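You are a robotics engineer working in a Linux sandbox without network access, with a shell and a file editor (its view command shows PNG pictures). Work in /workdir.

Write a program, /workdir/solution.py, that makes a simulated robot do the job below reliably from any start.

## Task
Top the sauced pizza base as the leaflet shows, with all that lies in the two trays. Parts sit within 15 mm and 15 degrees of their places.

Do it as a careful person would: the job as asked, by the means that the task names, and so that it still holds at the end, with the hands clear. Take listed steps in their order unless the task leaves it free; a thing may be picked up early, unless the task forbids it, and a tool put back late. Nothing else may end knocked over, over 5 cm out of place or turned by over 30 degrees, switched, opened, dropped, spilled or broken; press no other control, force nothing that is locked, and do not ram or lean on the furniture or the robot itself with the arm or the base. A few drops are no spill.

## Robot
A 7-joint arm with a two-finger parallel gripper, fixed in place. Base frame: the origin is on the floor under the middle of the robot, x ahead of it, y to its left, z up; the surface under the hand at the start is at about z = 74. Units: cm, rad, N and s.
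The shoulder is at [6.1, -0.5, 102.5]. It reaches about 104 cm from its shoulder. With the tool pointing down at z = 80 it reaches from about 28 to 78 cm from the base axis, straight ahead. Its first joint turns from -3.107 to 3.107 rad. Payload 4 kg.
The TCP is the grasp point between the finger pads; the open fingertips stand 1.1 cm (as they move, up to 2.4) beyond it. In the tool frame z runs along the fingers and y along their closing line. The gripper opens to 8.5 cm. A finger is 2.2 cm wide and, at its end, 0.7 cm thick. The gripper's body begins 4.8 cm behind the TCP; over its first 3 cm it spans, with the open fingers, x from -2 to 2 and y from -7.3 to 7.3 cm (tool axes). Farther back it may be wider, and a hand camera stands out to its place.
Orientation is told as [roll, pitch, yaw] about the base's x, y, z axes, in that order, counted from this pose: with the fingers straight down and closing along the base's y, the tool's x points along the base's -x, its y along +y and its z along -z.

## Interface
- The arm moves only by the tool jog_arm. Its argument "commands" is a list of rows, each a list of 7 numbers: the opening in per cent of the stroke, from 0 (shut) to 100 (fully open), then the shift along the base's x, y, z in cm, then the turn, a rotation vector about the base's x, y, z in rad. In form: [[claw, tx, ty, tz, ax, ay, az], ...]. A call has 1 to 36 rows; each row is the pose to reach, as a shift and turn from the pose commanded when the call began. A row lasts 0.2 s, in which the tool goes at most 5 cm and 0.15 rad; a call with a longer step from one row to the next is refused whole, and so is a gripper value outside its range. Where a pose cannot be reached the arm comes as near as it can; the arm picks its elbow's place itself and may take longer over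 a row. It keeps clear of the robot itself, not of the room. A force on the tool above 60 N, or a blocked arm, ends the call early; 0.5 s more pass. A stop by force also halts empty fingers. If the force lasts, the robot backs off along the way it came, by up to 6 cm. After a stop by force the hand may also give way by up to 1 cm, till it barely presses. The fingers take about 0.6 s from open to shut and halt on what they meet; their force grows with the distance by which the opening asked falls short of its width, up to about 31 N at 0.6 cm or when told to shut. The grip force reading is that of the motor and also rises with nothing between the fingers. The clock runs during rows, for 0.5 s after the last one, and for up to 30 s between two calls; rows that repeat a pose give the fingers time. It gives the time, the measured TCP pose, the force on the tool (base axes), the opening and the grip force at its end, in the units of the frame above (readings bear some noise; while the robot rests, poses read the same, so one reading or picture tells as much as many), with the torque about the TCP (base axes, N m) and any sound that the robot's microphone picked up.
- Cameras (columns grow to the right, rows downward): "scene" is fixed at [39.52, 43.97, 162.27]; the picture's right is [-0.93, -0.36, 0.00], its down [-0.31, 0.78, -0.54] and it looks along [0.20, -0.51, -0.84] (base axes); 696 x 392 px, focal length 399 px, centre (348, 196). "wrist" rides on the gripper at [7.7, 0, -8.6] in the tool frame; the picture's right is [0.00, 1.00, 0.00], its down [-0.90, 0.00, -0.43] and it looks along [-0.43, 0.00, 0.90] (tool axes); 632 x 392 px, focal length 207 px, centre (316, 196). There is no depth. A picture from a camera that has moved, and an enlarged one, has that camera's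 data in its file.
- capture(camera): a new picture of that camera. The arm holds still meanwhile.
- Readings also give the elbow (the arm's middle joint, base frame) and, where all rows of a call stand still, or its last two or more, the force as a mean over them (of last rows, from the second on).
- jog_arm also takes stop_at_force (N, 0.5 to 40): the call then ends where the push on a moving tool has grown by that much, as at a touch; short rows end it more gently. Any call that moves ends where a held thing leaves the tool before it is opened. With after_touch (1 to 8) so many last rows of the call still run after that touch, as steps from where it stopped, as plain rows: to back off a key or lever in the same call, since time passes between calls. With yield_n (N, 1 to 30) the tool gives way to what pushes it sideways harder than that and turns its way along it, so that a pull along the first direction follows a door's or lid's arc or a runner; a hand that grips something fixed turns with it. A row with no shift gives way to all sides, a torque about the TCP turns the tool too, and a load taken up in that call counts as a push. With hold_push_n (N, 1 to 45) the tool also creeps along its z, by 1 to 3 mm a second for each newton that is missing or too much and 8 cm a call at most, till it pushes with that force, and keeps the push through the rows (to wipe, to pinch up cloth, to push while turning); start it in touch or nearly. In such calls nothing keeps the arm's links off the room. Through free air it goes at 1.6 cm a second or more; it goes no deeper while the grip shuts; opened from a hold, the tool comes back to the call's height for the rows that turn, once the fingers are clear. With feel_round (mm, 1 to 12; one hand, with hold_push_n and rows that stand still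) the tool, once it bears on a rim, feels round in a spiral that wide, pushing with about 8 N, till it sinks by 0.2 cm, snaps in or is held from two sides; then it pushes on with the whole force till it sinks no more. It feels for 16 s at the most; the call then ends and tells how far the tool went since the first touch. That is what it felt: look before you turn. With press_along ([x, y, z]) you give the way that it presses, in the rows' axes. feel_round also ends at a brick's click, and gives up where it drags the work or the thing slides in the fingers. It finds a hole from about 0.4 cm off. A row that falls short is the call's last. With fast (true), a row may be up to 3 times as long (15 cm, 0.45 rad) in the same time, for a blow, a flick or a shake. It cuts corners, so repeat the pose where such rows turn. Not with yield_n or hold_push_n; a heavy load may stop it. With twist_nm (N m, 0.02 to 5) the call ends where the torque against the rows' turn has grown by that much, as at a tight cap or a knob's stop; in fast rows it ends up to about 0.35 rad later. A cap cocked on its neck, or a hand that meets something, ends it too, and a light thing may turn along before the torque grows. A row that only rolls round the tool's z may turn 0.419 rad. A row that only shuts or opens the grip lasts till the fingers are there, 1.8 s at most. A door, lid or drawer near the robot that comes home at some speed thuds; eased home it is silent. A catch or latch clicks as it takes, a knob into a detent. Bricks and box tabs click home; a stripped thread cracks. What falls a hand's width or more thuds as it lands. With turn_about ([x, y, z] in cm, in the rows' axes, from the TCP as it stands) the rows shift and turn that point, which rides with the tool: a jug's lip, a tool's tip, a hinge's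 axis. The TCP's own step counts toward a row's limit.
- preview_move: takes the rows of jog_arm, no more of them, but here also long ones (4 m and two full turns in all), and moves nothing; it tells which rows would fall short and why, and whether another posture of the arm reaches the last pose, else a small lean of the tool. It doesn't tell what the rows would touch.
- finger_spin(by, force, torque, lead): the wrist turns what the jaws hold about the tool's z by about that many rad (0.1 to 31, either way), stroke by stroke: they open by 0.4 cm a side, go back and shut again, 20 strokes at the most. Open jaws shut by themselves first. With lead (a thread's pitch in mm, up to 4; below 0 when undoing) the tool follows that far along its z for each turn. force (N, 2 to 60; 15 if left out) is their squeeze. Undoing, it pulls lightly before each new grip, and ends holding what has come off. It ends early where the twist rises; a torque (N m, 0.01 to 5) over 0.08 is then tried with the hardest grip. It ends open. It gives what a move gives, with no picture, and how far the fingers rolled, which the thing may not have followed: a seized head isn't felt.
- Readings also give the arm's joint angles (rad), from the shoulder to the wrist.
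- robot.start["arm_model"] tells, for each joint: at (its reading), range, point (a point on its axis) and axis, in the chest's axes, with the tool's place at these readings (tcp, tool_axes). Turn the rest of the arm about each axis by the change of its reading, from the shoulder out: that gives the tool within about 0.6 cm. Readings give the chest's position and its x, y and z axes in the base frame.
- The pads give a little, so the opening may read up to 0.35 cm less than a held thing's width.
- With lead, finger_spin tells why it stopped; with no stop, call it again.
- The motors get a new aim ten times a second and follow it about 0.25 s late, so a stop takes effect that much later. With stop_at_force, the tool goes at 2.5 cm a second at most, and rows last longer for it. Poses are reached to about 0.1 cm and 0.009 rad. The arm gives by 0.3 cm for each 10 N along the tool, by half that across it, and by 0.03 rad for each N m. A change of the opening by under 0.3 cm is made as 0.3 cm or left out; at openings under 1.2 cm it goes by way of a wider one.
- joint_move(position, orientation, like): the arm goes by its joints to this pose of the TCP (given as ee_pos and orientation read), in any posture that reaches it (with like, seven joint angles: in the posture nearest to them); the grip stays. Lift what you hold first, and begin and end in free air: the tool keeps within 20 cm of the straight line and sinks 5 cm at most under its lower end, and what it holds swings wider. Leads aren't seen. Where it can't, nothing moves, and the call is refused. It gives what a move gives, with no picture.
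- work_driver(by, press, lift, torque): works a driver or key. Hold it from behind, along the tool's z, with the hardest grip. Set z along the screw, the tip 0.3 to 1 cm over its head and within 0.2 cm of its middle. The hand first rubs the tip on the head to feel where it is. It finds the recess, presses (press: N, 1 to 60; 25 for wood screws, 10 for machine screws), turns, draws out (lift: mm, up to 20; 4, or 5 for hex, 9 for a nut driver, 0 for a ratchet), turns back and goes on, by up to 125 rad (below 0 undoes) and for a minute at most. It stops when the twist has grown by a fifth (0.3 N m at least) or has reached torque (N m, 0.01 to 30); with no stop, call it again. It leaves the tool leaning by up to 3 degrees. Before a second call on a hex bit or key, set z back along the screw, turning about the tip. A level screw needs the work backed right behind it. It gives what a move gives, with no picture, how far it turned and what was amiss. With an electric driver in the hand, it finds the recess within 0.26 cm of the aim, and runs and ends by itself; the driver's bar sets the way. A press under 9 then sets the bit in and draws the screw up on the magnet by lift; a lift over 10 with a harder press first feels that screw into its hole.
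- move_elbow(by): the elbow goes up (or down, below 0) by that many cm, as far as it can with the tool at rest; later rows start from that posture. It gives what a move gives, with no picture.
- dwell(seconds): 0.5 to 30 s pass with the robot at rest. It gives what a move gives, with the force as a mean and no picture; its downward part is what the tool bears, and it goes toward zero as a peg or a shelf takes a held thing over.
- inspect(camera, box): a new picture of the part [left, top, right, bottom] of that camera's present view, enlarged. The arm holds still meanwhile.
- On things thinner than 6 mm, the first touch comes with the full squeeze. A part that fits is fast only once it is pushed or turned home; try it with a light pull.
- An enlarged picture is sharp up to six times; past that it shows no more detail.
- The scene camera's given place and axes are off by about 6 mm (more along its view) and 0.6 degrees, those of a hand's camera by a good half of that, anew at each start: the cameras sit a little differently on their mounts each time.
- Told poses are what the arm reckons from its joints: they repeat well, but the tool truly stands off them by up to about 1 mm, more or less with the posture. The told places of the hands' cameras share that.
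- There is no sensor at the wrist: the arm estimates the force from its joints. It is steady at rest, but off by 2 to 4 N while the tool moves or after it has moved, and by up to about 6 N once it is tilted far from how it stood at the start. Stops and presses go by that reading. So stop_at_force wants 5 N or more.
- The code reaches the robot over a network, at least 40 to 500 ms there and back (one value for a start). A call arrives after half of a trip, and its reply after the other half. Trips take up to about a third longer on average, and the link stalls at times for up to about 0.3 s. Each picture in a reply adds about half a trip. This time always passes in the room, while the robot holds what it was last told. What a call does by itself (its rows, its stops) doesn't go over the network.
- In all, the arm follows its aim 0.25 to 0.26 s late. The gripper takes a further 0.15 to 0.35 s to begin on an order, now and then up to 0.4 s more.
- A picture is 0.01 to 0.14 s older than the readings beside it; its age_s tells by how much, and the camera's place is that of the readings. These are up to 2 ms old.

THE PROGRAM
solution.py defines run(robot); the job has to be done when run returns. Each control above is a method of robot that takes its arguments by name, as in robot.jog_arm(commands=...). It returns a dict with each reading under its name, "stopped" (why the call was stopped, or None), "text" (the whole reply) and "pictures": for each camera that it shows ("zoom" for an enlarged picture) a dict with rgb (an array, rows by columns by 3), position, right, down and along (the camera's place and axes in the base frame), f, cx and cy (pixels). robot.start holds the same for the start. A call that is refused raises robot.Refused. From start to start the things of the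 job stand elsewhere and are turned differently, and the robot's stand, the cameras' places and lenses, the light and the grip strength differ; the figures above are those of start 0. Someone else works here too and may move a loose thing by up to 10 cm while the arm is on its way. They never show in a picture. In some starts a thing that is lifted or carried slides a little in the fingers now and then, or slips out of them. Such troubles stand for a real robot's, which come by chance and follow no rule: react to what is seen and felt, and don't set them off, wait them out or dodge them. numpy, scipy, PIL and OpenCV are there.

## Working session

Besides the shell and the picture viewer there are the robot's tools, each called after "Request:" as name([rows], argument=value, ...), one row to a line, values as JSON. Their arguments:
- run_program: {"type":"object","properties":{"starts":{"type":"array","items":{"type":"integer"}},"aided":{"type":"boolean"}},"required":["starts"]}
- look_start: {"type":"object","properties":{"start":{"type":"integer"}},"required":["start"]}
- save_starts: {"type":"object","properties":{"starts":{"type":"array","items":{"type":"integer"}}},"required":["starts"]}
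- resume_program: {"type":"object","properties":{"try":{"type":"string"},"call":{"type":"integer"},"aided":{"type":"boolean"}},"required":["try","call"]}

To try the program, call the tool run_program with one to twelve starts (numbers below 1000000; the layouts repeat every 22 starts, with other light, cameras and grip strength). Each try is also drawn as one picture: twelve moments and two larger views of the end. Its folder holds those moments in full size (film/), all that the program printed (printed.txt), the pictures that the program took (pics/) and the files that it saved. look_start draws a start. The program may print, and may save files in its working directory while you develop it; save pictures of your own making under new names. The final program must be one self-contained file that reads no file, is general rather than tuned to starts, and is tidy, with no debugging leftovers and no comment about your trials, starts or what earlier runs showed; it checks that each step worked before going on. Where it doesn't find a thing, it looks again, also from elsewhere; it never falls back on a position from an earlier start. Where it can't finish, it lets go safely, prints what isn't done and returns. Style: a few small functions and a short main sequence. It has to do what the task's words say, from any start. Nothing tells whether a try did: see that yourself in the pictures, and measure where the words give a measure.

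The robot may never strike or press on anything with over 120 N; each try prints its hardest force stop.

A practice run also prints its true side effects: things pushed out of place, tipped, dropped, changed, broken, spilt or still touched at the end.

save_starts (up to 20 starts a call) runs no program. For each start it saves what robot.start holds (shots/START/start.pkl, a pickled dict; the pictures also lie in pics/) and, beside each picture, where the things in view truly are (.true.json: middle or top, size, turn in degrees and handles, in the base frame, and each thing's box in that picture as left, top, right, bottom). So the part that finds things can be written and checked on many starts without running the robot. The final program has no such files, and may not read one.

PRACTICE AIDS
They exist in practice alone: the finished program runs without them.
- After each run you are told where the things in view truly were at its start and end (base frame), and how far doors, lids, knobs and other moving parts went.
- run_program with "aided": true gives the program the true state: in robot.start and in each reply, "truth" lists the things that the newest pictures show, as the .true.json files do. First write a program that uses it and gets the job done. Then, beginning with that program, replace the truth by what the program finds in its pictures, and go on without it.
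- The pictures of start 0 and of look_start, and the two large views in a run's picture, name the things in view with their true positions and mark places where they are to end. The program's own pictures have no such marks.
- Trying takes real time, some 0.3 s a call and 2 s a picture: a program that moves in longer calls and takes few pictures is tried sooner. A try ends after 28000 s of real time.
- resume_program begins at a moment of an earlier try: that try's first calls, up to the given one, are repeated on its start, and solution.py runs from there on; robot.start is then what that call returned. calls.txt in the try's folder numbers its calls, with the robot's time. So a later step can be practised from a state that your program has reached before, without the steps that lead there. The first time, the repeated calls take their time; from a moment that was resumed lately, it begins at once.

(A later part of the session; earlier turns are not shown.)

```bash
cd /workdir && cat dev/main.py
```

```text
"""Top the sauced pizza base as the HOUSE PIZZA leaflet shows.

Parts are found by their round outlines in the hand camera's pictures.
Lengths are in cm and angles in rad, in the robot's base frame.
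"""
from collections import namedtuple

import cv2
import numpy as np
from scipy.optimize import least_squares
from scipy.spatial.transform import Rotation

# outline: height of the round edge that the camera sees; squeeze: opening asked for the grip;
# tip_gap: height of the fingertips over the part's foot.
Kind = namedtuple("Kind", "name radius height outline squeeze tip_gap")
TOMATO = Kind("tomato slice", 2.5, 1.0, 1.0, 4.7, 0.2)
MOZZARELLA = Kind("mozzarella slice", 1.75, 1.2, 1.2, 3.05, 0.25)
SAUSAGE = Kind("sausage ball", 1.5, 2.6, 1.3, 2.45, 0.7)
OLIVE = Kind("olive half", 1.08, 1.2, 0.7, 1.62, 0.25)

# The leaflet's steps. A place lies at a distance and bearing from the base's middle and at a
# level over the sauce; "jaws" is the bearing of the closing line that leaves the fingers room.
Place = namedtuple("Place", "kind distance bearing level jaws")
QUARTER = np.pi / 2
STACKS = [(0.0, QUARTER / 2)] + [(7.2, i * QUARTER) for i in (3, 2, 0, 1)]
PLAN = (
    [Place(TOMATO, d, b, 0.0, b + QUARTER) for d, b in STACKS]
    + [Place(MOZZARELLA, d, -b, TOMATO.height, b + QUARTER) for d, b in STACKS]
    + [Place(SAUSAGE, 8.0, i * QUARTER, 0.0, i * QUARTER) for i in (0.5, 1.5, 3.5, 2.5)]
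    + [Place(OLIVE, 0.0, 0.0, TOMATO.height + MOZZARELLA.height, QUARTER)]
)

SAUCE_RADIUS, BASE_RADIUS = 10.65, 12.1
SAUCE_OVER_TRAY = 0.7
BOARD_HALF = (16.0, 42.0)
STROKE = 8.5
PIXELS_PER_CM = 10
TOOL_DOWN = np.diag([-1.0, 1.0, -1.0])
ELBOW_UP = [0.0, 0.5, 0.0, 1.5, 0.0, 1.2, 0.0]
SEATED, BELONGS = 0.75, 1.3
TRIES_PER_PLACE = 8


class Unfinished(Exception):
    """The job cannot be carried on."""


def unit(angle):
    return np.array([np.cos(angle), np.sin(angle)])


def gap(a, b):
    """Level distance between two points."""
    return float(np.hypot(a[0] - b[0], a[1] - b[1]))


def tip_length(opening, lean):
    """How far the lowest corner of the fingertips stands under the TCP."""
    along = np.interp(opening, [2, 3, 4, 5, 6, 7, 8.5], [2.41, 2.35, 2.23, 2.07, 1.86, 1.6, 1.08])
    return along * np.cos(lean) + 1.1 * np.sin(lean)


# ---------------------------------------------------------------- the arm

class Arm:
    """Moves the tool, given by its position, its yaw and its lean about the closing line."""

    def __init__(self, robot):
        self.robot = robot
        self.opening = STROKE
        self.camera_error = np.zeros(6)
        model = robot.start["arm_model"]
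        shoulder, elbow, wrist = np.array(model["point"])[[1, 3, 5]]
        self.shoulder = shoulder + robot.start["chest position"]
        self.reach = np.linalg.norm(elbow - shoulder) + np.linalg.norm(wrist - elbow) - 2.5
        self.hand_length = np.linalg.norm(wrist - model["tcp"])
        self.take_reading(robot.start)

    def take_reading(self, reading):
        """Count further moves from the pose that was measured."""
        self.reading = reading
        self.position = np.array(reading["ee_pos"])
        self.angles = np.array(reading["orientation"])
        self.angles[2] %= 2 * np.pi

    @property
    def yaw(self):
        return self.angles[2]

    @property
    def lean(self):
        return self.angles[1]

    def move(self, position, yaw=None, lean=None, speed=18.0, **options):
        """Go in a straight line, starting and ending gently; tell whether the tool got there."""
        position = np.array(position, float)
        angles = np.array([0.0, self.lean if lean is None else lean, self.yaw if yaw is None else yaw])
        shift, turn = position - self.position, angles - self.angles
        count = int(1.6 * max(np.linalg.norm(shift) / (0.2 * speed), np.linalg.norm(turn) / 0.145)) + 1
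        back = Rotation.from_euler("xyz", self.angles).inv()
        if count > 36:
            return (self.move(self.position + shift / 2, *(self.angles + turn / 2)[:0:-1], speed, **options)
                    and self.move(position, angles[2], angles[1], speed, **options))
        rows = [[100 * self.opening / STROKE, *(shift * t),
                 *(Rotation.from_euler("xyz", self.angles + turn * t) * back).as_rotvec()]
                for t in (1 - np.cos(np.pi * np.arange(1, count + 1) / count)) / 2]
        self.take_reading(self.robot.jog_arm(commands=np.array(rows).tolist(), **options))
        arrived = not self.reading["stopped"] and np.linalg.norm(self.position - position) < 0.5
        if arrived:
            self.position, self.angles = position, angles
        return arrived

    def move_z(self, z, **options):
        return self.move([*self.position[:2], z], **options)

    def set_opening(self, opening):
        self.opening = opening
        self.reading = self.robot.jog_arm(commands=[[100 * opening / STROKE, 0, 0, 0, 0, 0, 0]])
        if self.reading["stopped"]:
            self.take_reading(self.reading)

    def raise_elbow(self, position):
        """Go by the joints to a posture that leaves the wrist free to turn both ways."""
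        self.take_reading(self.robot.joint_move(position=[float(v) for v in position],
                                                orientation=[0.0, 0.0, np.pi], like=ELBOW_UP))

    def outward_yaw(self, point):
        """The yaw at which the camera stands on the far side of the fingers."""
        return np.pi + np.arctan2(point[1] - self.shoulder[1], point[0] - self.shoulder[0])

    def lean_to_reach(self, point, yaw):
        """The least lean that brings a point within reach, or None."""
        for lean in np.arange(0, 0.55, 0.03):
            wrist = point + self.hand_length * np.append(np.sin(lean) * unit(yaw), np.cos(lean))
            if np.linalg.norm(wrist - self.shoulder) < self.reach:
                return lean
        return None

    def look(self):
        picture = self.robot.capture(camera="wrist")["pictures"]["wrist"]
        tool = Rotation.from_euler("xyz", self.reading["orientation"]).as_matrix() @ TOOL_DOWN
        return corrected({**picture, "tool": tool}, self.camera_error)


# ---------------------------------------------------------------- seeing

def corrected(picture, error):
    """The picture with its camera shifted and turned by an error given in the tool's axes."""
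    turn = Rotation.from_rotvec(picture["tool"] @ error[3:])
    axes = {name: turn.apply(picture[name]) for name in ("right", "down", "along")}
    return {**picture, **axes, "position": picture["position"] + picture["tool"] @ error[:3]}


def project(picture, points):
    rays = np.asarray(points) - picture["position"]
    scale = picture["f"] / np.maximum(rays @ picture["along"], 1e-3)
    return picture["cx"] + scale * (rays @ picture["right"]), picture["cy"] + scale * (rays @ picture["down"])


def on_level(picture, pixel, z):
    """Where the ray through a pixel meets the height z."""
    ray = (picture["along"] + picture["right"] * (pixel[0] - picture["cx"]) / picture["f"]
           + picture["down"] * (pixel[1] - picture["cy"]) / picture["f"])
    return picture["position"] + ray * (z - picture["position"][2]) / ray[2]


def top_view(picture, middle, half, z):
    """The level z seen from straight above: its colours, its points and which are in view."""
    steps = np.arange(-round(half * PIXELS_PER_CM), round(half * PIXELS_PER_CM) + 1) / PIXELS_PER_CM
    points = np.stack(np.meshgrid(middle[0] + steps, middle[1] + steps, [z], indexing="ij"), -1)[:, :, 0]
    u, v = (np.float32(c - 0.5) for c in project(picture, points))
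    rgb = np.float32(picture["rgb"])
    grey = rgb[(rgb.min(2) > 0.75 * rgb.max(2)) & (rgb.min(2) > 60) & (rgb.max(2) < 245)]
    if len(grey):
        rgb *= grey.mean() / grey.mean(0)
    rows, columns = rgb.shape[:2]
    seen = (u > 1) & (u < columns - 2) & (v > 1) & (v < 0.72 * rows)
    return cv2.remap(rgb, u, v, cv2.INTER_LINEAR, borderMode=cv2.BORDER_REPLICATE), points, seen


def edges(image, seen):
    """Edges as complex numbers: the angle is twice their normal's, the size nears 1 where sharp."""
    smooth = cv2.GaussianBlur(16 * np.sqrt(image), (0, 0), 1.0)
    slope = (cv2.Sobel(smooth, -1, 0, 1) + 1j * cv2.Sobel(smooth, -1, 1, 0)) / 8
    return seen * (slope ** 2).sum(2) / ((np.abs(slope) ** 2).sum(2) + 2.5 ** 2)


def find_circles(image, points, seen, radius, least_score, least_seen):
    """Middles of the round outlines of a radius, with their scores, best first."""
    size = int(radius * PIXELS_PER_CM) + 4
    x, y = np.mgrid[-size:size + 1, -size:size + 1]
    ring = np.exp(-0.5 * ((np.hypot(x, y) - radius * PIXELS_PER_CM) / 1.2) ** 2)
    ring /= ring.sum()
    wanted, found = ring * np.exp(2j * np.arctan2(y, x)), edges(image, seen)

    def summed(field, kernel):
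        return cv2.filter2D(np.float32(field), -1, np.float32(kernel), borderType=cv2.BORDER_CONSTANT)

    score = summed(found.real, wanted.real) + summed(found.imag, wanted.imag)
    score /= np.maximum(summed(seen, ring), least_seen)
    circles = []
    for i, j in np.argwhere((score == cv2.dilate(score, np.ones((17, 17)))) & (score > least_score)):
        near = np.s_[max(i - 5, 0):i + 6, max(j - 5, 0):j + 6]
        weight = np.maximum(score[near] - 0.85 * score[i, j], 0)
        circles.append((score[i, j], np.tensordot(weight, points[near], 2) / weight.sum()))
    return sorted(circles, key=lambda circle: -circle[0])


def ring_colour(image, points, middle, inner, outer):
    distance = np.hypot(points[..., 0] - middle[0], points[..., 1] - middle[1])
    return np.median(image[(distance >= inner) & (distance < outer)], axis=0) + 1


def looks_like(kind, inside, rim, around):
    """Whether the colours inside an outline, at its rim and around it fit the kind."""
    red, green, blue = rim if kind is TOMATO else inside
    if kind is TOMATO:
        return red > 1.04 * green and green - blue < 0.4 * (red - green)
    if kind is MOZZARELLA:
        return red < 1.2 * green and green > 0.97 * blue and green > 0.85 * around[1]
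    if kind is SAUSAGE:
        return 1.25 * green < red < 2.0 * green and green - blue > 0.4 * (red - green)
    return red < 1.3 * green and red < 0.7 * around[0]


def find_parts(picture, kind, middle, half, foot_z):
    """Middles of the outlines of a kind's parts that stand at foot_z, the nearest first."""
    image, points, seen = top_view(picture, middle, half + 1.5 * kind.radius, foot_z + kind.outline)
    parts = []
    for _, at in find_circles(image, points, seen, kind.radius, 0.55, 0.85):
        colours = [ring_colour(image, points, at, a * kind.radius, b * kind.radius)
                   for a, b in ((0, 0.8), (0.8, 0.95), (1.1, 1.35))]
        if gap(at, middle) < half and looks_like(kind, *colours):
            parts.append(at)
    return sorted(parts, key=lambda at: gap(at, middle))


def find_sauce(picture, middle, half, z, least_seen=0.6):
    """The score and middle of the sauced circle, or None."""
    image, points, seen = top_view(picture, middle, half + BASE_RADIUS, z)
    for score, at in find_circles(image, points, seen, SAUCE_RADIUS, 0.55, least_seen):
        inside, crust = (ring_colour(image[seen], points[seen], at, SAUCE_RADIUS + a, SAUCE_RADIUS + b)
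                         for a, b in ((-0.9, -0.3), (0.3, 0.9)))
        if inside[0] / inside[1] > 1.3 * crust[0] / crust[1]:
            return score, at
    return None


def triangulate(sightings, z_near):
    """The point where two sightings (picture, point) cross, and by how much they miss."""
    def apart(z):
        first, second = (on_level(picture, project(picture, at), z) for picture, at in sightings)
        return first - second, (first + second) / 2

    miss, rate = apart(z_near)[0], apart(z_near + 1)[0] - apart(z_near)[0]
    miss, point = apart(z_near - miss @ rate / (rate @ rate))
    return point, np.linalg.norm(miss)


# ---------------------------------------------------------------- the work place

class Bench:
    """What is known of the base, the trays and the places that are filled."""

    def __init__(self, middle):
        self.base = self.board = middle[:2]
        self.tray_z = middle[2] - SAUCE_OVER_TRAY
        self.turn = 0.0
        self.filled = []

    @property
    def sauce_z(self):
        return self.tray_z + SAUCE_OVER_TRAY

    def foot(self, place):
        return np.append(self.base + place.distance * unit(place.bearing + self.turn), self.sauce_z + place.level)

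    def level_at(self, point):
        return self.sauce_z if gap(point, self.base) < BASE_RADIUS else self.tray_z

    def beside(self, ahead, left):
        return self.board + ahead * unit(self.turn) + left * unit(self.turn + QUARTER)

    def on_board(self, point):
        return all(abs((point[:2] - self.board) @ unit(self.turn + i * QUARTER)) < BOARD_HALF[i] for i in (0, 1))

    def is_loose(self, kind, point):
        return all(place.kind is not kind or gap(point, self.foot(place)) > BELONGS for place in self.filled)

    def clear_z(self):
        """A height that clears the crust and every part that may be passed."""
        tops = [self.foot(place)[2] + place.kind.height for place in self.filled]
        return max([self.tray_z + SAUSAGE.height] + tops) + 0.9


def look_down(arm, bench, point, height=22.0, yaw=np.pi):
    """A picture of the things round a point, from a height over the trays."""
    target = np.append(point[:2] + 4 * unit(yaw), bench.tray_z + height)
    if arm.position[2] < bench.clear_z() + 4:
        arm.move_z(bench.clear_z() + 5)
    arm.move(target, yaw, 0.0)
    if abs(arm.reading["joint angles"][2]) > 0.4 and yaw == np.pi and height > 20:
        arm.raise_elbow(arm.position)
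    return arm.look()


def find_bench(arm):
    """Find the base from high over the table, and the way the board lies."""
    arm.move_z(max(arm.position[2], 110.0))
    for spot in ((54, 5), (52, 28), (52, -22), (40, 5), (60, 5)):
        arm.raise_elbow([*spot, 112.0])
        picture = arm.look()
        found = [find_sauce(picture, spot, 32, z) for z in np.arange(72.0, 82.0, 0.75)]
        if any(found):
            bench = Bench(max(filter(None, found), key=lambda circle: circle[0])[1])
            image, points, seen = top_view(picture, bench.base, 38, bench.tray_z)
            seen &= np.abs(points[..., 0] - bench.base[0]) < BOARD_HALF[0]
            bench.turn = np.angle((edges(image, seen) ** 2).sum()) / 4
            return bench
    raise Unfinished("the pizza base was not found")


def calibrate(arm, bench):
    """Fit the camera's seat on the hand and the trays' height to views of the slices."""
    tracks = []
    for left, yaw in ((-24, 2 * QUARTER), (-14, QUARTER), (14, 3 * QUARTER), (24, 2 * QUARTER), (0, 2 * QUARTER)):
        picture = look_down(arm, bench, bench.beside(0, left), 20.0 if left else 26.0, yaw)
        for kind in (TOMATO, MOZZARELLA):
            for at in filter(bench.on_board, find_parts(picture, kind, bench.board, 42, bench.tray_z)):
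                track = next((t for t in tracks if t[0] is kind and gap(t[1], at) < 2.5), None)
                if track is None:
                    track = (kind, at, [])
                    tracks.append(track)
                track[2].append((picture, project(picture, at)))

    def disagreement(values):
        error = np.insert(values[:5], 2, 0.0)
        misses = [0.03 * error / [0.4, 0.4, 0.4, 0.008, 0.008, 0.008]]
        for kind, _, sightings in tracks:
            points = np.array([on_level(corrected(picture, error), pixel, values[5] + kind.outline)
                               for picture, pixel in sightings])
            misses.append((points - points.mean(0)).ravel())
        return np.concatenate(misses)

    if sum(len(track[2]) > 1 for track in tracks) < 3:
        raise Unfinished("too few slices were found in the trays")
    fit = least_squares(disagreement, [0, 0, 0, 0, 0, bench.tray_z], loss="soft_l1", f_scale=0.1)
    arm.camera_error, bench.tray_z = np.insert(fit.x[:5], 2, 0.0), fit.x[5]


def feel_tray(arm, bench):
    """Touch the tray on both sides of a slice, so that heights hold for the fingertips."""
    for _ in range(TRIES_PER_PLACE):
        part = find_loose(arm, bench, TOMATO)
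        if part is None or approach(arm, bench, TOMATO, part) is None:
            continue
        tip = tip_length(arm.opening, arm.lean)
        arm.move_z(bench.tray_z + tip - 1.5, speed=0.8, stop_at_force=6)
        error = arm.position[2] - tip + 0.03 - bench.tray_z
        if arm.reading["stopped"] and abs(error) < 1.0:
            bench.tray_z += error
            arm.camera_error[2] -= error
            return
    raise Unfinished("the tray could not be felt")


def watch_base(bench, picture, least_seen=0.6):
    """Bring the base's position up to date; tell whether it was seen."""
    sauce = find_sauce(picture, bench.base, 12, bench.sauce_z, least_seen)
    if sauce and (least_seen > 0.5 or gap(sauce[1], bench.base) > 1.0):
        bench.base = sauce[1][:2]
    return sauce is not None


def is_seated(arm, bench, place, limit):
    """Whether a part lies in its place, looking from elsewhere if it isn't seen."""
    for height, yaw in ((20.0, np.pi), (14.0, 1.3 * np.pi), (17.0, 0.7 * np.pi)):
        picture = look_down(arm, bench, bench.base, height, yaw)
        watch_base(bench, picture)
        foot = bench.foot(place)
        if find_parts(picture, place.kind, foot, limit, foot[2]):
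            return True
    return False


def find_loose(arm, bench, kind):
    """The part of a kind that is nearest to the base's middle and in no place yet, or None."""
    views = [(0, 0, 20.0), (0, 24, 22.0), (0, -24, 22.0), (0, 0, 13.0),
             (-4, 26, 13.0), (-4, -26, 13.0), (4, 14, 15.0), (4, -14, 15.0)]
    for ahead, left, height in views:
        picture = look_down(arm, bench, bench.beside(ahead, left), height)
        parts = (find_parts(picture, kind, bench.base, BASE_RADIUS, bench.sauce_z)
                 + find_parts(picture, kind, bench.base, 48, bench.tray_z))
        for at in parts:
            on_its_level = abs(at[2] - kind.outline - bench.level_at(at)) < 0.1
            if on_its_level and bench.on_board(at) and bench.is_loose(kind, at):
                return at
    return None


# ---------------------------------------------------------------- picking and placing

def grip_pose(arm, picture, kind, at, opening):
    """The yaw and lean, within reach, at which the fingers come down on the barest ground."""
    image, points, seen = top_view(picture, at, 6, at[2] - kind.outline + 0.4)
    clutter = np.abs(edges(image, seen)) ** 2
    offset = points[..., :2] - at[:2]
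    choices = []
    for swing in np.radians(np.arange(-90, 91, 10)):
        yaw = arm.outward_yaw(at) + swing
        lean = arm.lean_to_reach(at + [0, 0, 7], yaw)
        if lean is not None:
            across, along = np.abs(offset @ unit(yaw)), np.abs(offset @ unit(yaw + QUARTER))
            under = (across < 1.4) & (along > kind.radius + 0.5) & (along < opening / 2 + 1.1)
            choices.append((clutter[under].mean() + 0.04 * abs(swing) + 0.5 * lean, yaw, lean))
    return min(choices)[1:] if choices else None


def approach(arm, bench, kind, at):
    """Bring the open fingers just over a part; give the middle of its foot, or None."""
    arm.opening = 2 * kind.radius + 1.3
    foot_z = at[2] - kind.outline
    hover_z = max(foot_z + 7.5, bench.clear_z() + 3)
    yaw = arm.outward_yaw(at)
    spot = np.append(at[:2] + 6.5 * unit(yaw), hover_z)
    arm.move(spot, yaw, arm.lean_to_reach(spot, yaw) or 0.0)
    first = arm.look()
    seen = find_parts(first, kind, at, 2.5, foot_z)
    pose = grip_pose(arm, first, kind, seen[0], arm.opening) if seen else None
    if pose is None or not arm.move([*seen[0][:2], hover_z], *pose):
        return None
    if not arm.move_z(foot_z + kind.height + 0.8 + tip_length(arm.opening, arm.lean), speed=6):
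        return None
    second = arm.look()
    again = find_parts(second, kind, seen[0], 1.6, foot_z)
    if not again:
        return None
    at, miss = triangulate([(first, seen[0]), (second, again[0])], seen[0][2])
    if miss > 0.4:
        return None
    if abs(at[2] - seen[0][2]) < 0.3:
        at = (seen[0] + again[0]) / 2
    return at - [0, 0, kind.outline]


def holds(arm, kind, drop):
    """Whether the part is in the hand, its foot `drop` under the TCP: felt, or else seen."""
    if kind is not TOMATO:
        return arm.reading["grasp_force"] > 2.0
    return bool(find_parts(arm.look(), kind, arm.position, 1.2, arm.position[2] - drop))


def carry(arm, kind, drop, foot, yaw=None, speed=14.0):
    """Bring the held part's foot to a point; tell whether it is still in the hand there."""
    for _ in range(4):
        arrived = arm.move(np.add(foot, [0, 0, drop]), yaw, speed=speed)
        if not holds(arm, kind, drop):
            return False
        if arrived:
            return True
    return False


def pick(arm, bench, kind, at):
    """Grip a part and lift it; give how far its foot hangs under the TCP, or None."""
    foot = approach(arm, bench, kind, at)
    if foot is None:
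        return None
    drop = kind.tip_gap + tip_length(kind.squeeze + 0.2, arm.lean)
    arm.move([*foot[:2], arm.position[2]])
    if not arm.move(foot + [0, 0, drop], speed=2.0, stop_at_force=6):
        return None
    arm.set_opening(kind.squeeze)
    arm.reading = arm.robot.dwell(seconds=1.5)
    return drop if carry(arm, kind, drop, [*foot[:2], bench.clear_z()], speed=5.0) else None


def put(arm, bench, place, drop):
    """Carry the held part over its place and lower it."""
    yaw = place.jaws + bench.turn + QUARTER
    yaw += np.pi * round((np.pi + 0.05 * (arm.yaw - np.pi) - yaw) / np.pi)
    for _ in range(3):
        foot = bench.foot(place)
        if not carry(arm, place.kind, drop, [*foot[:2], bench.clear_z()], yaw):
            return
        watch_base(bench, arm.look(), least_seen=0.25)
        if gap(foot, bench.foot(place)) < 0.1:
            break
    for _ in range(2):
        if arm.move_z(foot[2] + drop + 0.15, speed=2.5, stop_at_force=6) or "left" not in str(arm.reading["stopped"]):
            return


def let_go(arm, bench, kind):
    """Open the fingers and draw them straight up."""
    arm.set_opening(max(arm.opening, 2 * kind.radius + 1.0))
    if arm.position[2] < bench.clear_z() + 4:
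        arm.move_z(bench.clear_z() + 5, speed=8.0)


def fill(arm, bench, place):
    """Put a part into a place and see that it lies there."""
    for _ in range(TRIES_PER_PLACE):
        at = find_loose(arm, bench, place.kind)
        if at is None:
            break
        drop = pick(arm, bench, place.kind, at)
        if drop is not None:
            put(arm, bench, place, drop)
        let_go(arm, bench, place.kind)
        if drop is not None and is_seated(arm, bench, place, SEATED):
            bench.filled.append(place)
            return
    raise Unfinished(f"a {place.kind.name} could not be put in its place")


def run(robot):
    arm = Arm(robot)
    try:
        bench = find_bench(arm)
        calibrate(arm, bench)
        feel_tray(arm, bench)
        for place in PLAN:
            fill(arm, bench, place)
        print("The pizza is topped.")
    except Unfinished as reason:
        print("Not done:", reason)
```

```bash
cd /workdir && cat dev/wrap.py dev/build.sh; cat dev/gripstat.py; ls runs; cat runs/011_start0/trace.txt | head -150
```

```text
# ======== development wrapper
import pickle as _pk, functools as _ft
_LOG=[]; _ST={'truth':None,'tag':'','t':0}
np.set_printoptions(precision=2,suppress=True,linewidth=200)
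_out=[]
def _p(*a): _out.append(' '.join(str(x) for x in a))
class _R:
    def __init__(s,r): s._r=r; s.start=r.start; s.Refused=r.Refused; s.last=r.start; s.n=0
    def __getattr__(s,n):
        f=getattr(s._r,n)
        def g(**k):
            r=f(**k); s.n+=1
            if 'ee_pos' in r: s.last=r; _ST['t']=r['time_s']
            if r.get('stopped'): _p('   stop#%d'%s.n,r['stopped'][:62],r['ee_pos'],'w',r['gripper_width'],r['grasp_force'],'F',r['force'])
            if 'out of reach' in r['text']: _p('   REACH#%d'%s.n,r['ee_pos'],r['joint angles'])
            if 'sound' in r['text'] or 'thud' in r['text']: _p('   SOUND',[l for l in r['text'].split('\n') if 'sound' in l or 'thud' in l])
            if n=='capture':
                T=r.get('truth'); _ST['truth']=T['things'] if isinstance(T,dict) else T
            if n=='dwell': _p('   grip#%d'%s.n,'%.2f/%.1f > %.2f/%.1f'%(*_ST.get('g',(0,0)),r['gripper_width'],r['grasp_force']))
            if 'ee_pos' in r: _ST['g']=(r['gripper_width'],r['grasp_force'])
            _ST['n']=s.n
            return r
        return g
def _true(kind,at):
    T=[t for t in (_ST['truth'] or []) if kind.name in t['name']]
    if not T or at is None: return ''
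    t=min(T,key=lambda t:gap(t['centre'],at)); return 'true %s tilt %s'%(np.array(t['centre'][:2]+[t['foot_top_z'][0]])-at,t['tilt'])
_look=Arm.look
def _l(s):
    p=_look(s)
    import sys
    _LOG.append(dict(tag=sys._getframe(1).f_code.co_name+'/'+sys._getframe(2).f_code.co_name,pic={**p,'rgb':None},png=cv2.imencode('.png',p['rgb'])[1],truth=_ST['truth'],ee=s.position.copy(),ang=s.angles.copy(),w=s.opening,n=_ST['n']))
    return p
Arm.look=_l
def _hook(name,fmt):
    if name not in globals(): return
    f=globals()[name]
    def g(*a,**k):
        r=f(*a,**k); m=fmt(r,*a)
        if m: _p('%s#%d'%(name,_ST['n']),m)
        return r
    globals()[name]=g
_hook('find_bench',lambda r,arm:'%s z %.2f turn %.3f'%(r.base,r.tray_z,r.turn))
_hook('calibrate',lambda r,arm,b:'%s %s z %.2f'%(arm.camera_error[:3],arm.camera_error[3:]*57.3,b.tray_z))
_hook('feel_tray',lambda r,arm,b:'z %.2f'%b.tray_z)
_hook('approach',lambda r,arm,b,kind,at,*x:'%s %s -> %s yaw %.0f lean %.0f %s'%(kind.name[:3],at,r,arm.yaw*57.3,arm.lean*57.3,_true(kind,r if r is not None else at)))
_hook('find_loose',lambda r,arm,b,kind,*x:'NONE '+kind.name if r is None else '')
_hook('holds',lambda r,arm,kind,drop,*x:('' if r else 'EMPTY ')+'%s %s %s'%(arm.reading['gripper_width'],arm.reading['grasp_force'],_true(kind,arm.position-[0,0,drop]) if kind is TOMATO else ''))
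_hook('is_seated',lambda r,arm,b,place,*x:'%s %s base %s %s t=%.0f'%(r,place.kind.name[:3],b.base,_true(place.kind,b.foot(place)),_ST['t']))
_run=run
def run(robot):
    try: _run(_R(robot))
    finally:
        _pk.dump(_LOG,open('log.pkl','wb')); open('trace.txt','w').write('\n'.join(_out)+'\n')
cd /workdir; cat dev/main.py dev/wrap.py > solution.py
import numpy as np, pickle
from scipy.spatial.transform import Rotation as Rot
class A:
    def __init__(s,robot):
        s.r=robot; s.last=robot.start; s.w=8.5
    @property
    def p(s): return np.array(s.last['ee_pos'])
    def jog(s,rows,**k):
        s.last=s.r.jog_arm(commands=[[float(v) for v in r] for r in rows],**k); return s.last
    def go(s,p=None,yaw=None,w=None,step=4.0,hold=0,**k):
        if w is not None: s.w=w
        d=np.zeros(3) if p is None else np.array(p)-s.p
        R=Rot.from_euler('xyz',s.last['orientation'])
        y0=s.last['orientation'][2]
        dy=0 if yaw is None else (yaw-y0+np.pi)%(2*np.pi)-np.pi
        j7=s.last['joint angles'][6]
        if abs(j7+dy)>3.0: dy-=2*np.pi*np.sign(dy)
        fix=(Rot.from_euler('z',y0)*R.inv()).as_rotvec()
        n=int(max(1,np.ceil(np.linalg.norm(d)/step),np.ceil(abs(dy)/0.14)))
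        rows=[[s.w/8.5*100,*(d*t),*(Rot.from_euler('z',dy*t)*Rot.from_rotvec(fix*t)).as_rotvec()] for t in np.arange(1,n+1)/n]
        rows+=[rows[-1]]*hold
        return s.jog(rows,**k)
    def grip(s,w,n=2):
        s.w=w; return s.jog([[w/8.5*100,0,0,0,0,0,0]]*n)
    def show(s,tag=''):
        l=s.last; print(tag,'t',l['time_s'],l['ee_pos'],l['orientation'],'F',l['force'],'w',l['gripper_width'],'g',l['grasp_force'],'stop',l['stopped'])
def near(a,name,p):
    r=a.r.capture(camera='wrist')
    T=r['truth']; T=T['things'] if isinstance(T,dict) else T
    c=[t for t in T if t['name'].find(name)>=0]
    return sorted(c,key=lambda t:np.linalg.norm(np.array(t['centre'][:2])-p[:2]))
def tip(w): return np.interp(w,[0,2,3,4,5,6,7,8.5],[2.4,2.41,2.35,2.23,2.07,1.86,1.6,1.08])
def run(robot):
    a=A(robot); out=open('stat.txt','w')
    for name,d,up,asks in PLAN:
      a.last=robot.joint_move(position=[52,5,112],orientation=[0,0,3.14159],like=[0,.5,0,1.5,0,1.2,0])
      M=[t for t in near(a,name,np.array([6,0])) if np.hypot(t['centre'][0]-6,t['centre'][1])<71.5]
      for t,w in zip(M,asks):
        c=np.array(t['centre'])
        a.go([c[0],c[1],84],np.pi,w=d+1.2); a.go([c[0],c[1],c[2]+4],np.pi)
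        c=np.array(near(a,name,c)[0]['centre']);  a.go([c[0],c[1],c[2]+4],np.pi)
        if abs(c[1]-t['centre'][1])>.3: a.go([c[0],c[1],84],np.pi); continue
        a.go([c[0],c[1],75.8+up+tip(w)],np.pi,step=1)
        o=[]
        for k in range(N):
            t0=a.last['time_s']; a.grip(w,1)
            l=a.last; r=robot.dwell(seconds=0.5)
            o.append('%.2f/%.1f%s>%.2f/%.1f'%(l['gripper_width'],l['grasp_force'],'L' if l['stopped'] else '',r['gripper_width'],r['grasp_force']))
            a.grip(d+1.2,1)
            if r['grasp_force']<.35 and name!='tom' : break
        print(name,w,' '.join(o),file=out)
        a.go([c[0],c[1],84],np.pi)
    out.close()
N=8
PLAN=[('mozz',3.6,.2,(3.0,3.1,3.2,3.1,3.2)),('saus',3.0,.6,(2.55,2.65,2.45,2.65)),('tom',5.1,.15,(4.65,4.75,4.85,4.65,4.75)),('oli',2.1,.2,(1.8,))]
002_start1
003_start1
003_start4
004_start0
005_start0
005_start1
005_start2
005_start3
005_start4
006_start0
006_start1
006_start2
007_start2
008_start0
008_start2
009_start2
010_start0
010_start2
010_start8
011_start0
find_bench#3 [63.04 -4.64] z 75.05 turn 0.003
calibrate#13 [-0.44 -0.27  0.  ] [-0.03  0.49 -0.12] z 76.06
approach#20 tom [62.9  18.08 77.06] -> [62.93 18.08 76.06] yaw 238 lean 0 true [ 0.07  0.12 -0.26] tilt 0
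   stop#21 stopped in row 24: the force on the tool changed by as much as [62.9, 18.0, 77.58] w 6.32 0.0 F [0.6, 0.2, 1.8]
feel_tray#21 z 75.83
approach#29 tom [62.9  18.09 76.83] -> [62.95 18.09 75.83] yaw 228 lean 0 true [ 0.05  0.11 -0.03] tilt 0
   grip#33 4.68/1.5 > 4.72/1.5
holds#35 4.68 1.3 true [ 0.05  0.11 -0.13] tilt 0
holds#37 4.72 1.3 true [ 0.06  0.14 -0.13] tilt 0
is_seated#43 True tom base [62.99 -4.08] true [ 0.11 -0.32 -0.03] tilt 0 t=106
approach#50 tom [71.28 18.01 76.83] -> [71.33 18.07 75.83] yaw 216 lean 0 true [ 0.07  0.13 -0.03] tilt 0
   grip#54 4.76/1.4 > 4.76/1.2
holds#56 4.72 1.8 true [ 0.07  0.13 -0.13] tilt 0
holds#58 4.72 1.1 true [-0.01  0.18 -0.13] tilt 0
is_seated#64 True tom base [63.  -4.1] true [-0.02  0.2  -0.03] tilt 0 t=146
approach#71 tom [54.5  18.12 76.83] -> [54.53 18.07 75.83] yaw 221 lean 0 true [ 0.07  0.13 -0.03] tilt 0
   grip#75 4.64/2.3 > 4.64/2.2
holds#77 4.64 1.7 true [ 0.07  0.23 -0.13] tilt 0
holds#79 4.64 1.6 true [ 0.1   0.13 -0.13] tilt 0
is_seated#85 True tom base [63.02 -4.14] true [ 0.08  0.06 -0.03] tilt 0 t=184
approach#92 tom [62.89 26.68 76.83] -> [62.95 26.69 75.83] yaw 246 lean 0 true [ 0.05  0.11 -0.03] tilt 0
   grip#96 4.72/1.2 > 4.72/1.2
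holds#98 4.72 1.2 true [ 0.05  0.11 -0.13] tilt 0
holds#100 4.72 1.5 true [ 0.08  0.11 -0.13] tilt 0
is_seated#106 True tom base [63.08 -4.12] true [ 0.02  0.1  -0.03] tilt 0 t=224
approach#113 tom [54.53 26.63 76.83] -> [54.56 26.67 75.83] yaw 239 lean 0 true [ 0.04  0.13 -0.03] tilt 0
   grip#117 4.76/2.0 > 4.76/1.7
holds#119 4.76 1.3 true [ 0.04  0.13 -0.03] tilt 0
holds#121 4.76 1.1 true [ 0.04  0.12 -0.03] tilt 0
is_seated#127 True tom base [63.05 -4.08] true [ 0.08  0.08 -0.03] tilt 0 t=265
approach#134 moz [ 62.89 -24.17  77.03] -> [ 62.9  -24.16  75.83] yaw 127 lean 0 true [ 0.1   0.06 -0.03] tilt 0
   grip#138 3.32/8.1 > 3.32/7.6
holds#139 3.32 8.1 
holds#140 3.32 8.1 
is_seated#146 True moz base [63.05 -4.08] true [ 0.05  0.08 -0.03] tilt 0 t=302
approach#153 moz [ 54.92 -24.15  77.03] -> [ 54.91 -24.13  75.83] yaw 134 lean 0 true [ 0.09  0.03 -0.03] tilt 0
   grip#157 3.28/10.0 > 3.28/9.6
holds#158 3.28 9.8 
holds#159 3.28 9.6 
is_seated#165 True moz base [63.09 -4.07] true [-0.06 -0.13 -0.03] tilt 0 t=340
approach#172 moz [ 62.89 -30.57  77.03] -> [ 62.93 -30.55  75.83] yaw 152 lean 0 true [ 0.07  0.05 -0.03] tilt 0
   grip#176 3.28/10.0 > 3.28/9.8
holds#177 3.28 9.4 
holds#178 3.28 9.7 
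is_seated#184 True moz base [63.06 -4.06] true [ 0.04  0.08 -0.03] tilt 0 t=375
approach#191 moz [ 54.91 -30.52  77.03] -> [ 54.94 -30.53  75.83] yaw 158 lean 0 true [ 0.06  0.03 -0.03] tilt 0
   grip#195 3.32/7.7 > 3.32/8.3
holds#196 3.32 8.3 
holds#197 3.32 8.2 
is_seated#203 True moz base [63.06 -4.11] true [ 0.04  0.18 -0.03] tilt 0 t=412
approach#210 moz [ 54.92 -36.92  77.03] -> [ 54.94 -36.91  75.83] yaw 143 lean 0 true [ 0.06  0.01 -0.03] tilt 0
   grip#214 3.32/10.1 > 3.32/9.6
holds#215 3.32 9.7 
holds#216 3.32 9.9 
is_seated#222 True moz base [63.05 -4.09] true [ 0.03 -0.01 -0.03] tilt 0 t=450
approach#229 sau [ 70.98 -24.69  77.13] -> [ 70.86 -24.15  76.25] yaw 160 lean 0 true [ 0.14  0.05 -0.45] tilt 0
   grip#233 2.84/14.0 > 2.84/13.8
holds#234 2.84 14.4 
holds#235 2.84 14.4 
is_seated#241 True sau base [63.09 -4.06] true [ 0.07 -0.01 -0.03] tilt 0 t=487
approach#248 sau [ 71.06 -31.44  77.13] -> [ 70.93 -30.58  76.2 ] yaw 185 lean 3 true [ 0.07  0.08 -0.4 ] tilt 0
   grip#252 2.80/12.8 > 2.80/12.6
holds#253 2.8 12.8 
holds#254 2.8 12.7 
   stop#256 stopped in row 11: the force on the tool changed by as much as [57.46, 1.62, 79.95] w 2.8 12.4 F [0.8, 0.4, 1.5]
is_seated#260 True sau base [63.07 -4.05] true [ 0.1   0.12 -0.03] tilt 0 t=526
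approach#271 sau [ 62.86 -36.97  77.13] -> [ 62.79 -36.92  75.83] yaw 147 lean 0 true [ 0.21  0.02 -0.03] tilt 0
   grip#275 2.76/10.3 > 2.76/11.1
holds#276 2.76 10.6 
holds#277 2.76 10.9 
is_seated#283 True sau base [63.11 -4.08] true [ 0.11  0.21 -0.03] tilt 0 t=574
approach#290 sau [ 70.72 -35.4   77.13] -> [ 70.89 -36.92  76.14] yaw 141 lean 9 true [ 0.11  0.02 -0.34] tilt 0
   grip#294 2.72/11.3 > 2.72/11.3
holds#295 2.72 11.2 
holds#296 2.72 11.7 
   stop#298 stopped in row 11: the force on the tool changed by as much as [57.47, -9.72, 80.05] w 2.72 11.1 F [0.3, -0.1, 1.3]
is_seated#302 True sau base [63.08 -4.09] true [ 0.06 -0.04 -0.03] tilt 0 t=613
approach#309 oli [71.12 25.36 76.53] -> [71.25 26.63 75.36] yaw 203 lean 2 true [0.15 0.17 0.44] tilt 0
   stop#312 stopped in row 1: the held thing left the tool; the commanded  [71.16, 26.67, 78.2] w 1.96 2.3 F [-0.3, 0.0, 3.1]
   grip#313 1.96/2.3 > 1.64/0.0
holds#314 EMPTY 1.64 0.0 
approach#323 oli [71.11 25.43 76.53] -> [71.25 26.74 75.24] yaw 203 lean 2 true [0.15 0.16 0.56] tilt 0
   grip#327 1.64/0.8 > 1.64/0.5
holds#328 EMPTY 1.64 0.1 
approach#337 oli [71.11 25.49 76.53] -> [71.22 26.72 75.24] yaw 203 lean 2 true [0.18 0.18 0.56] tilt 0
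   grip#341 1.68/1.3 > 1.68/0.7
holds#342 EMPTY 1.64 0.1 
approach#351 oli [71.11 25.45 76.53] -> [71.23 26.71 75.17] yaw 203 lean 2 true [0.17 0.19 0.63] tilt 0
   grip#355 1.52/3.8 > 1.52/3.5
holds#356 1.52 3.8 
holds#357 1.52 3.5 
is_seated#363 True oli base [63.1  -4.09] true [ 0.5  -0.01 -0.03] tilt 0 t=737
```

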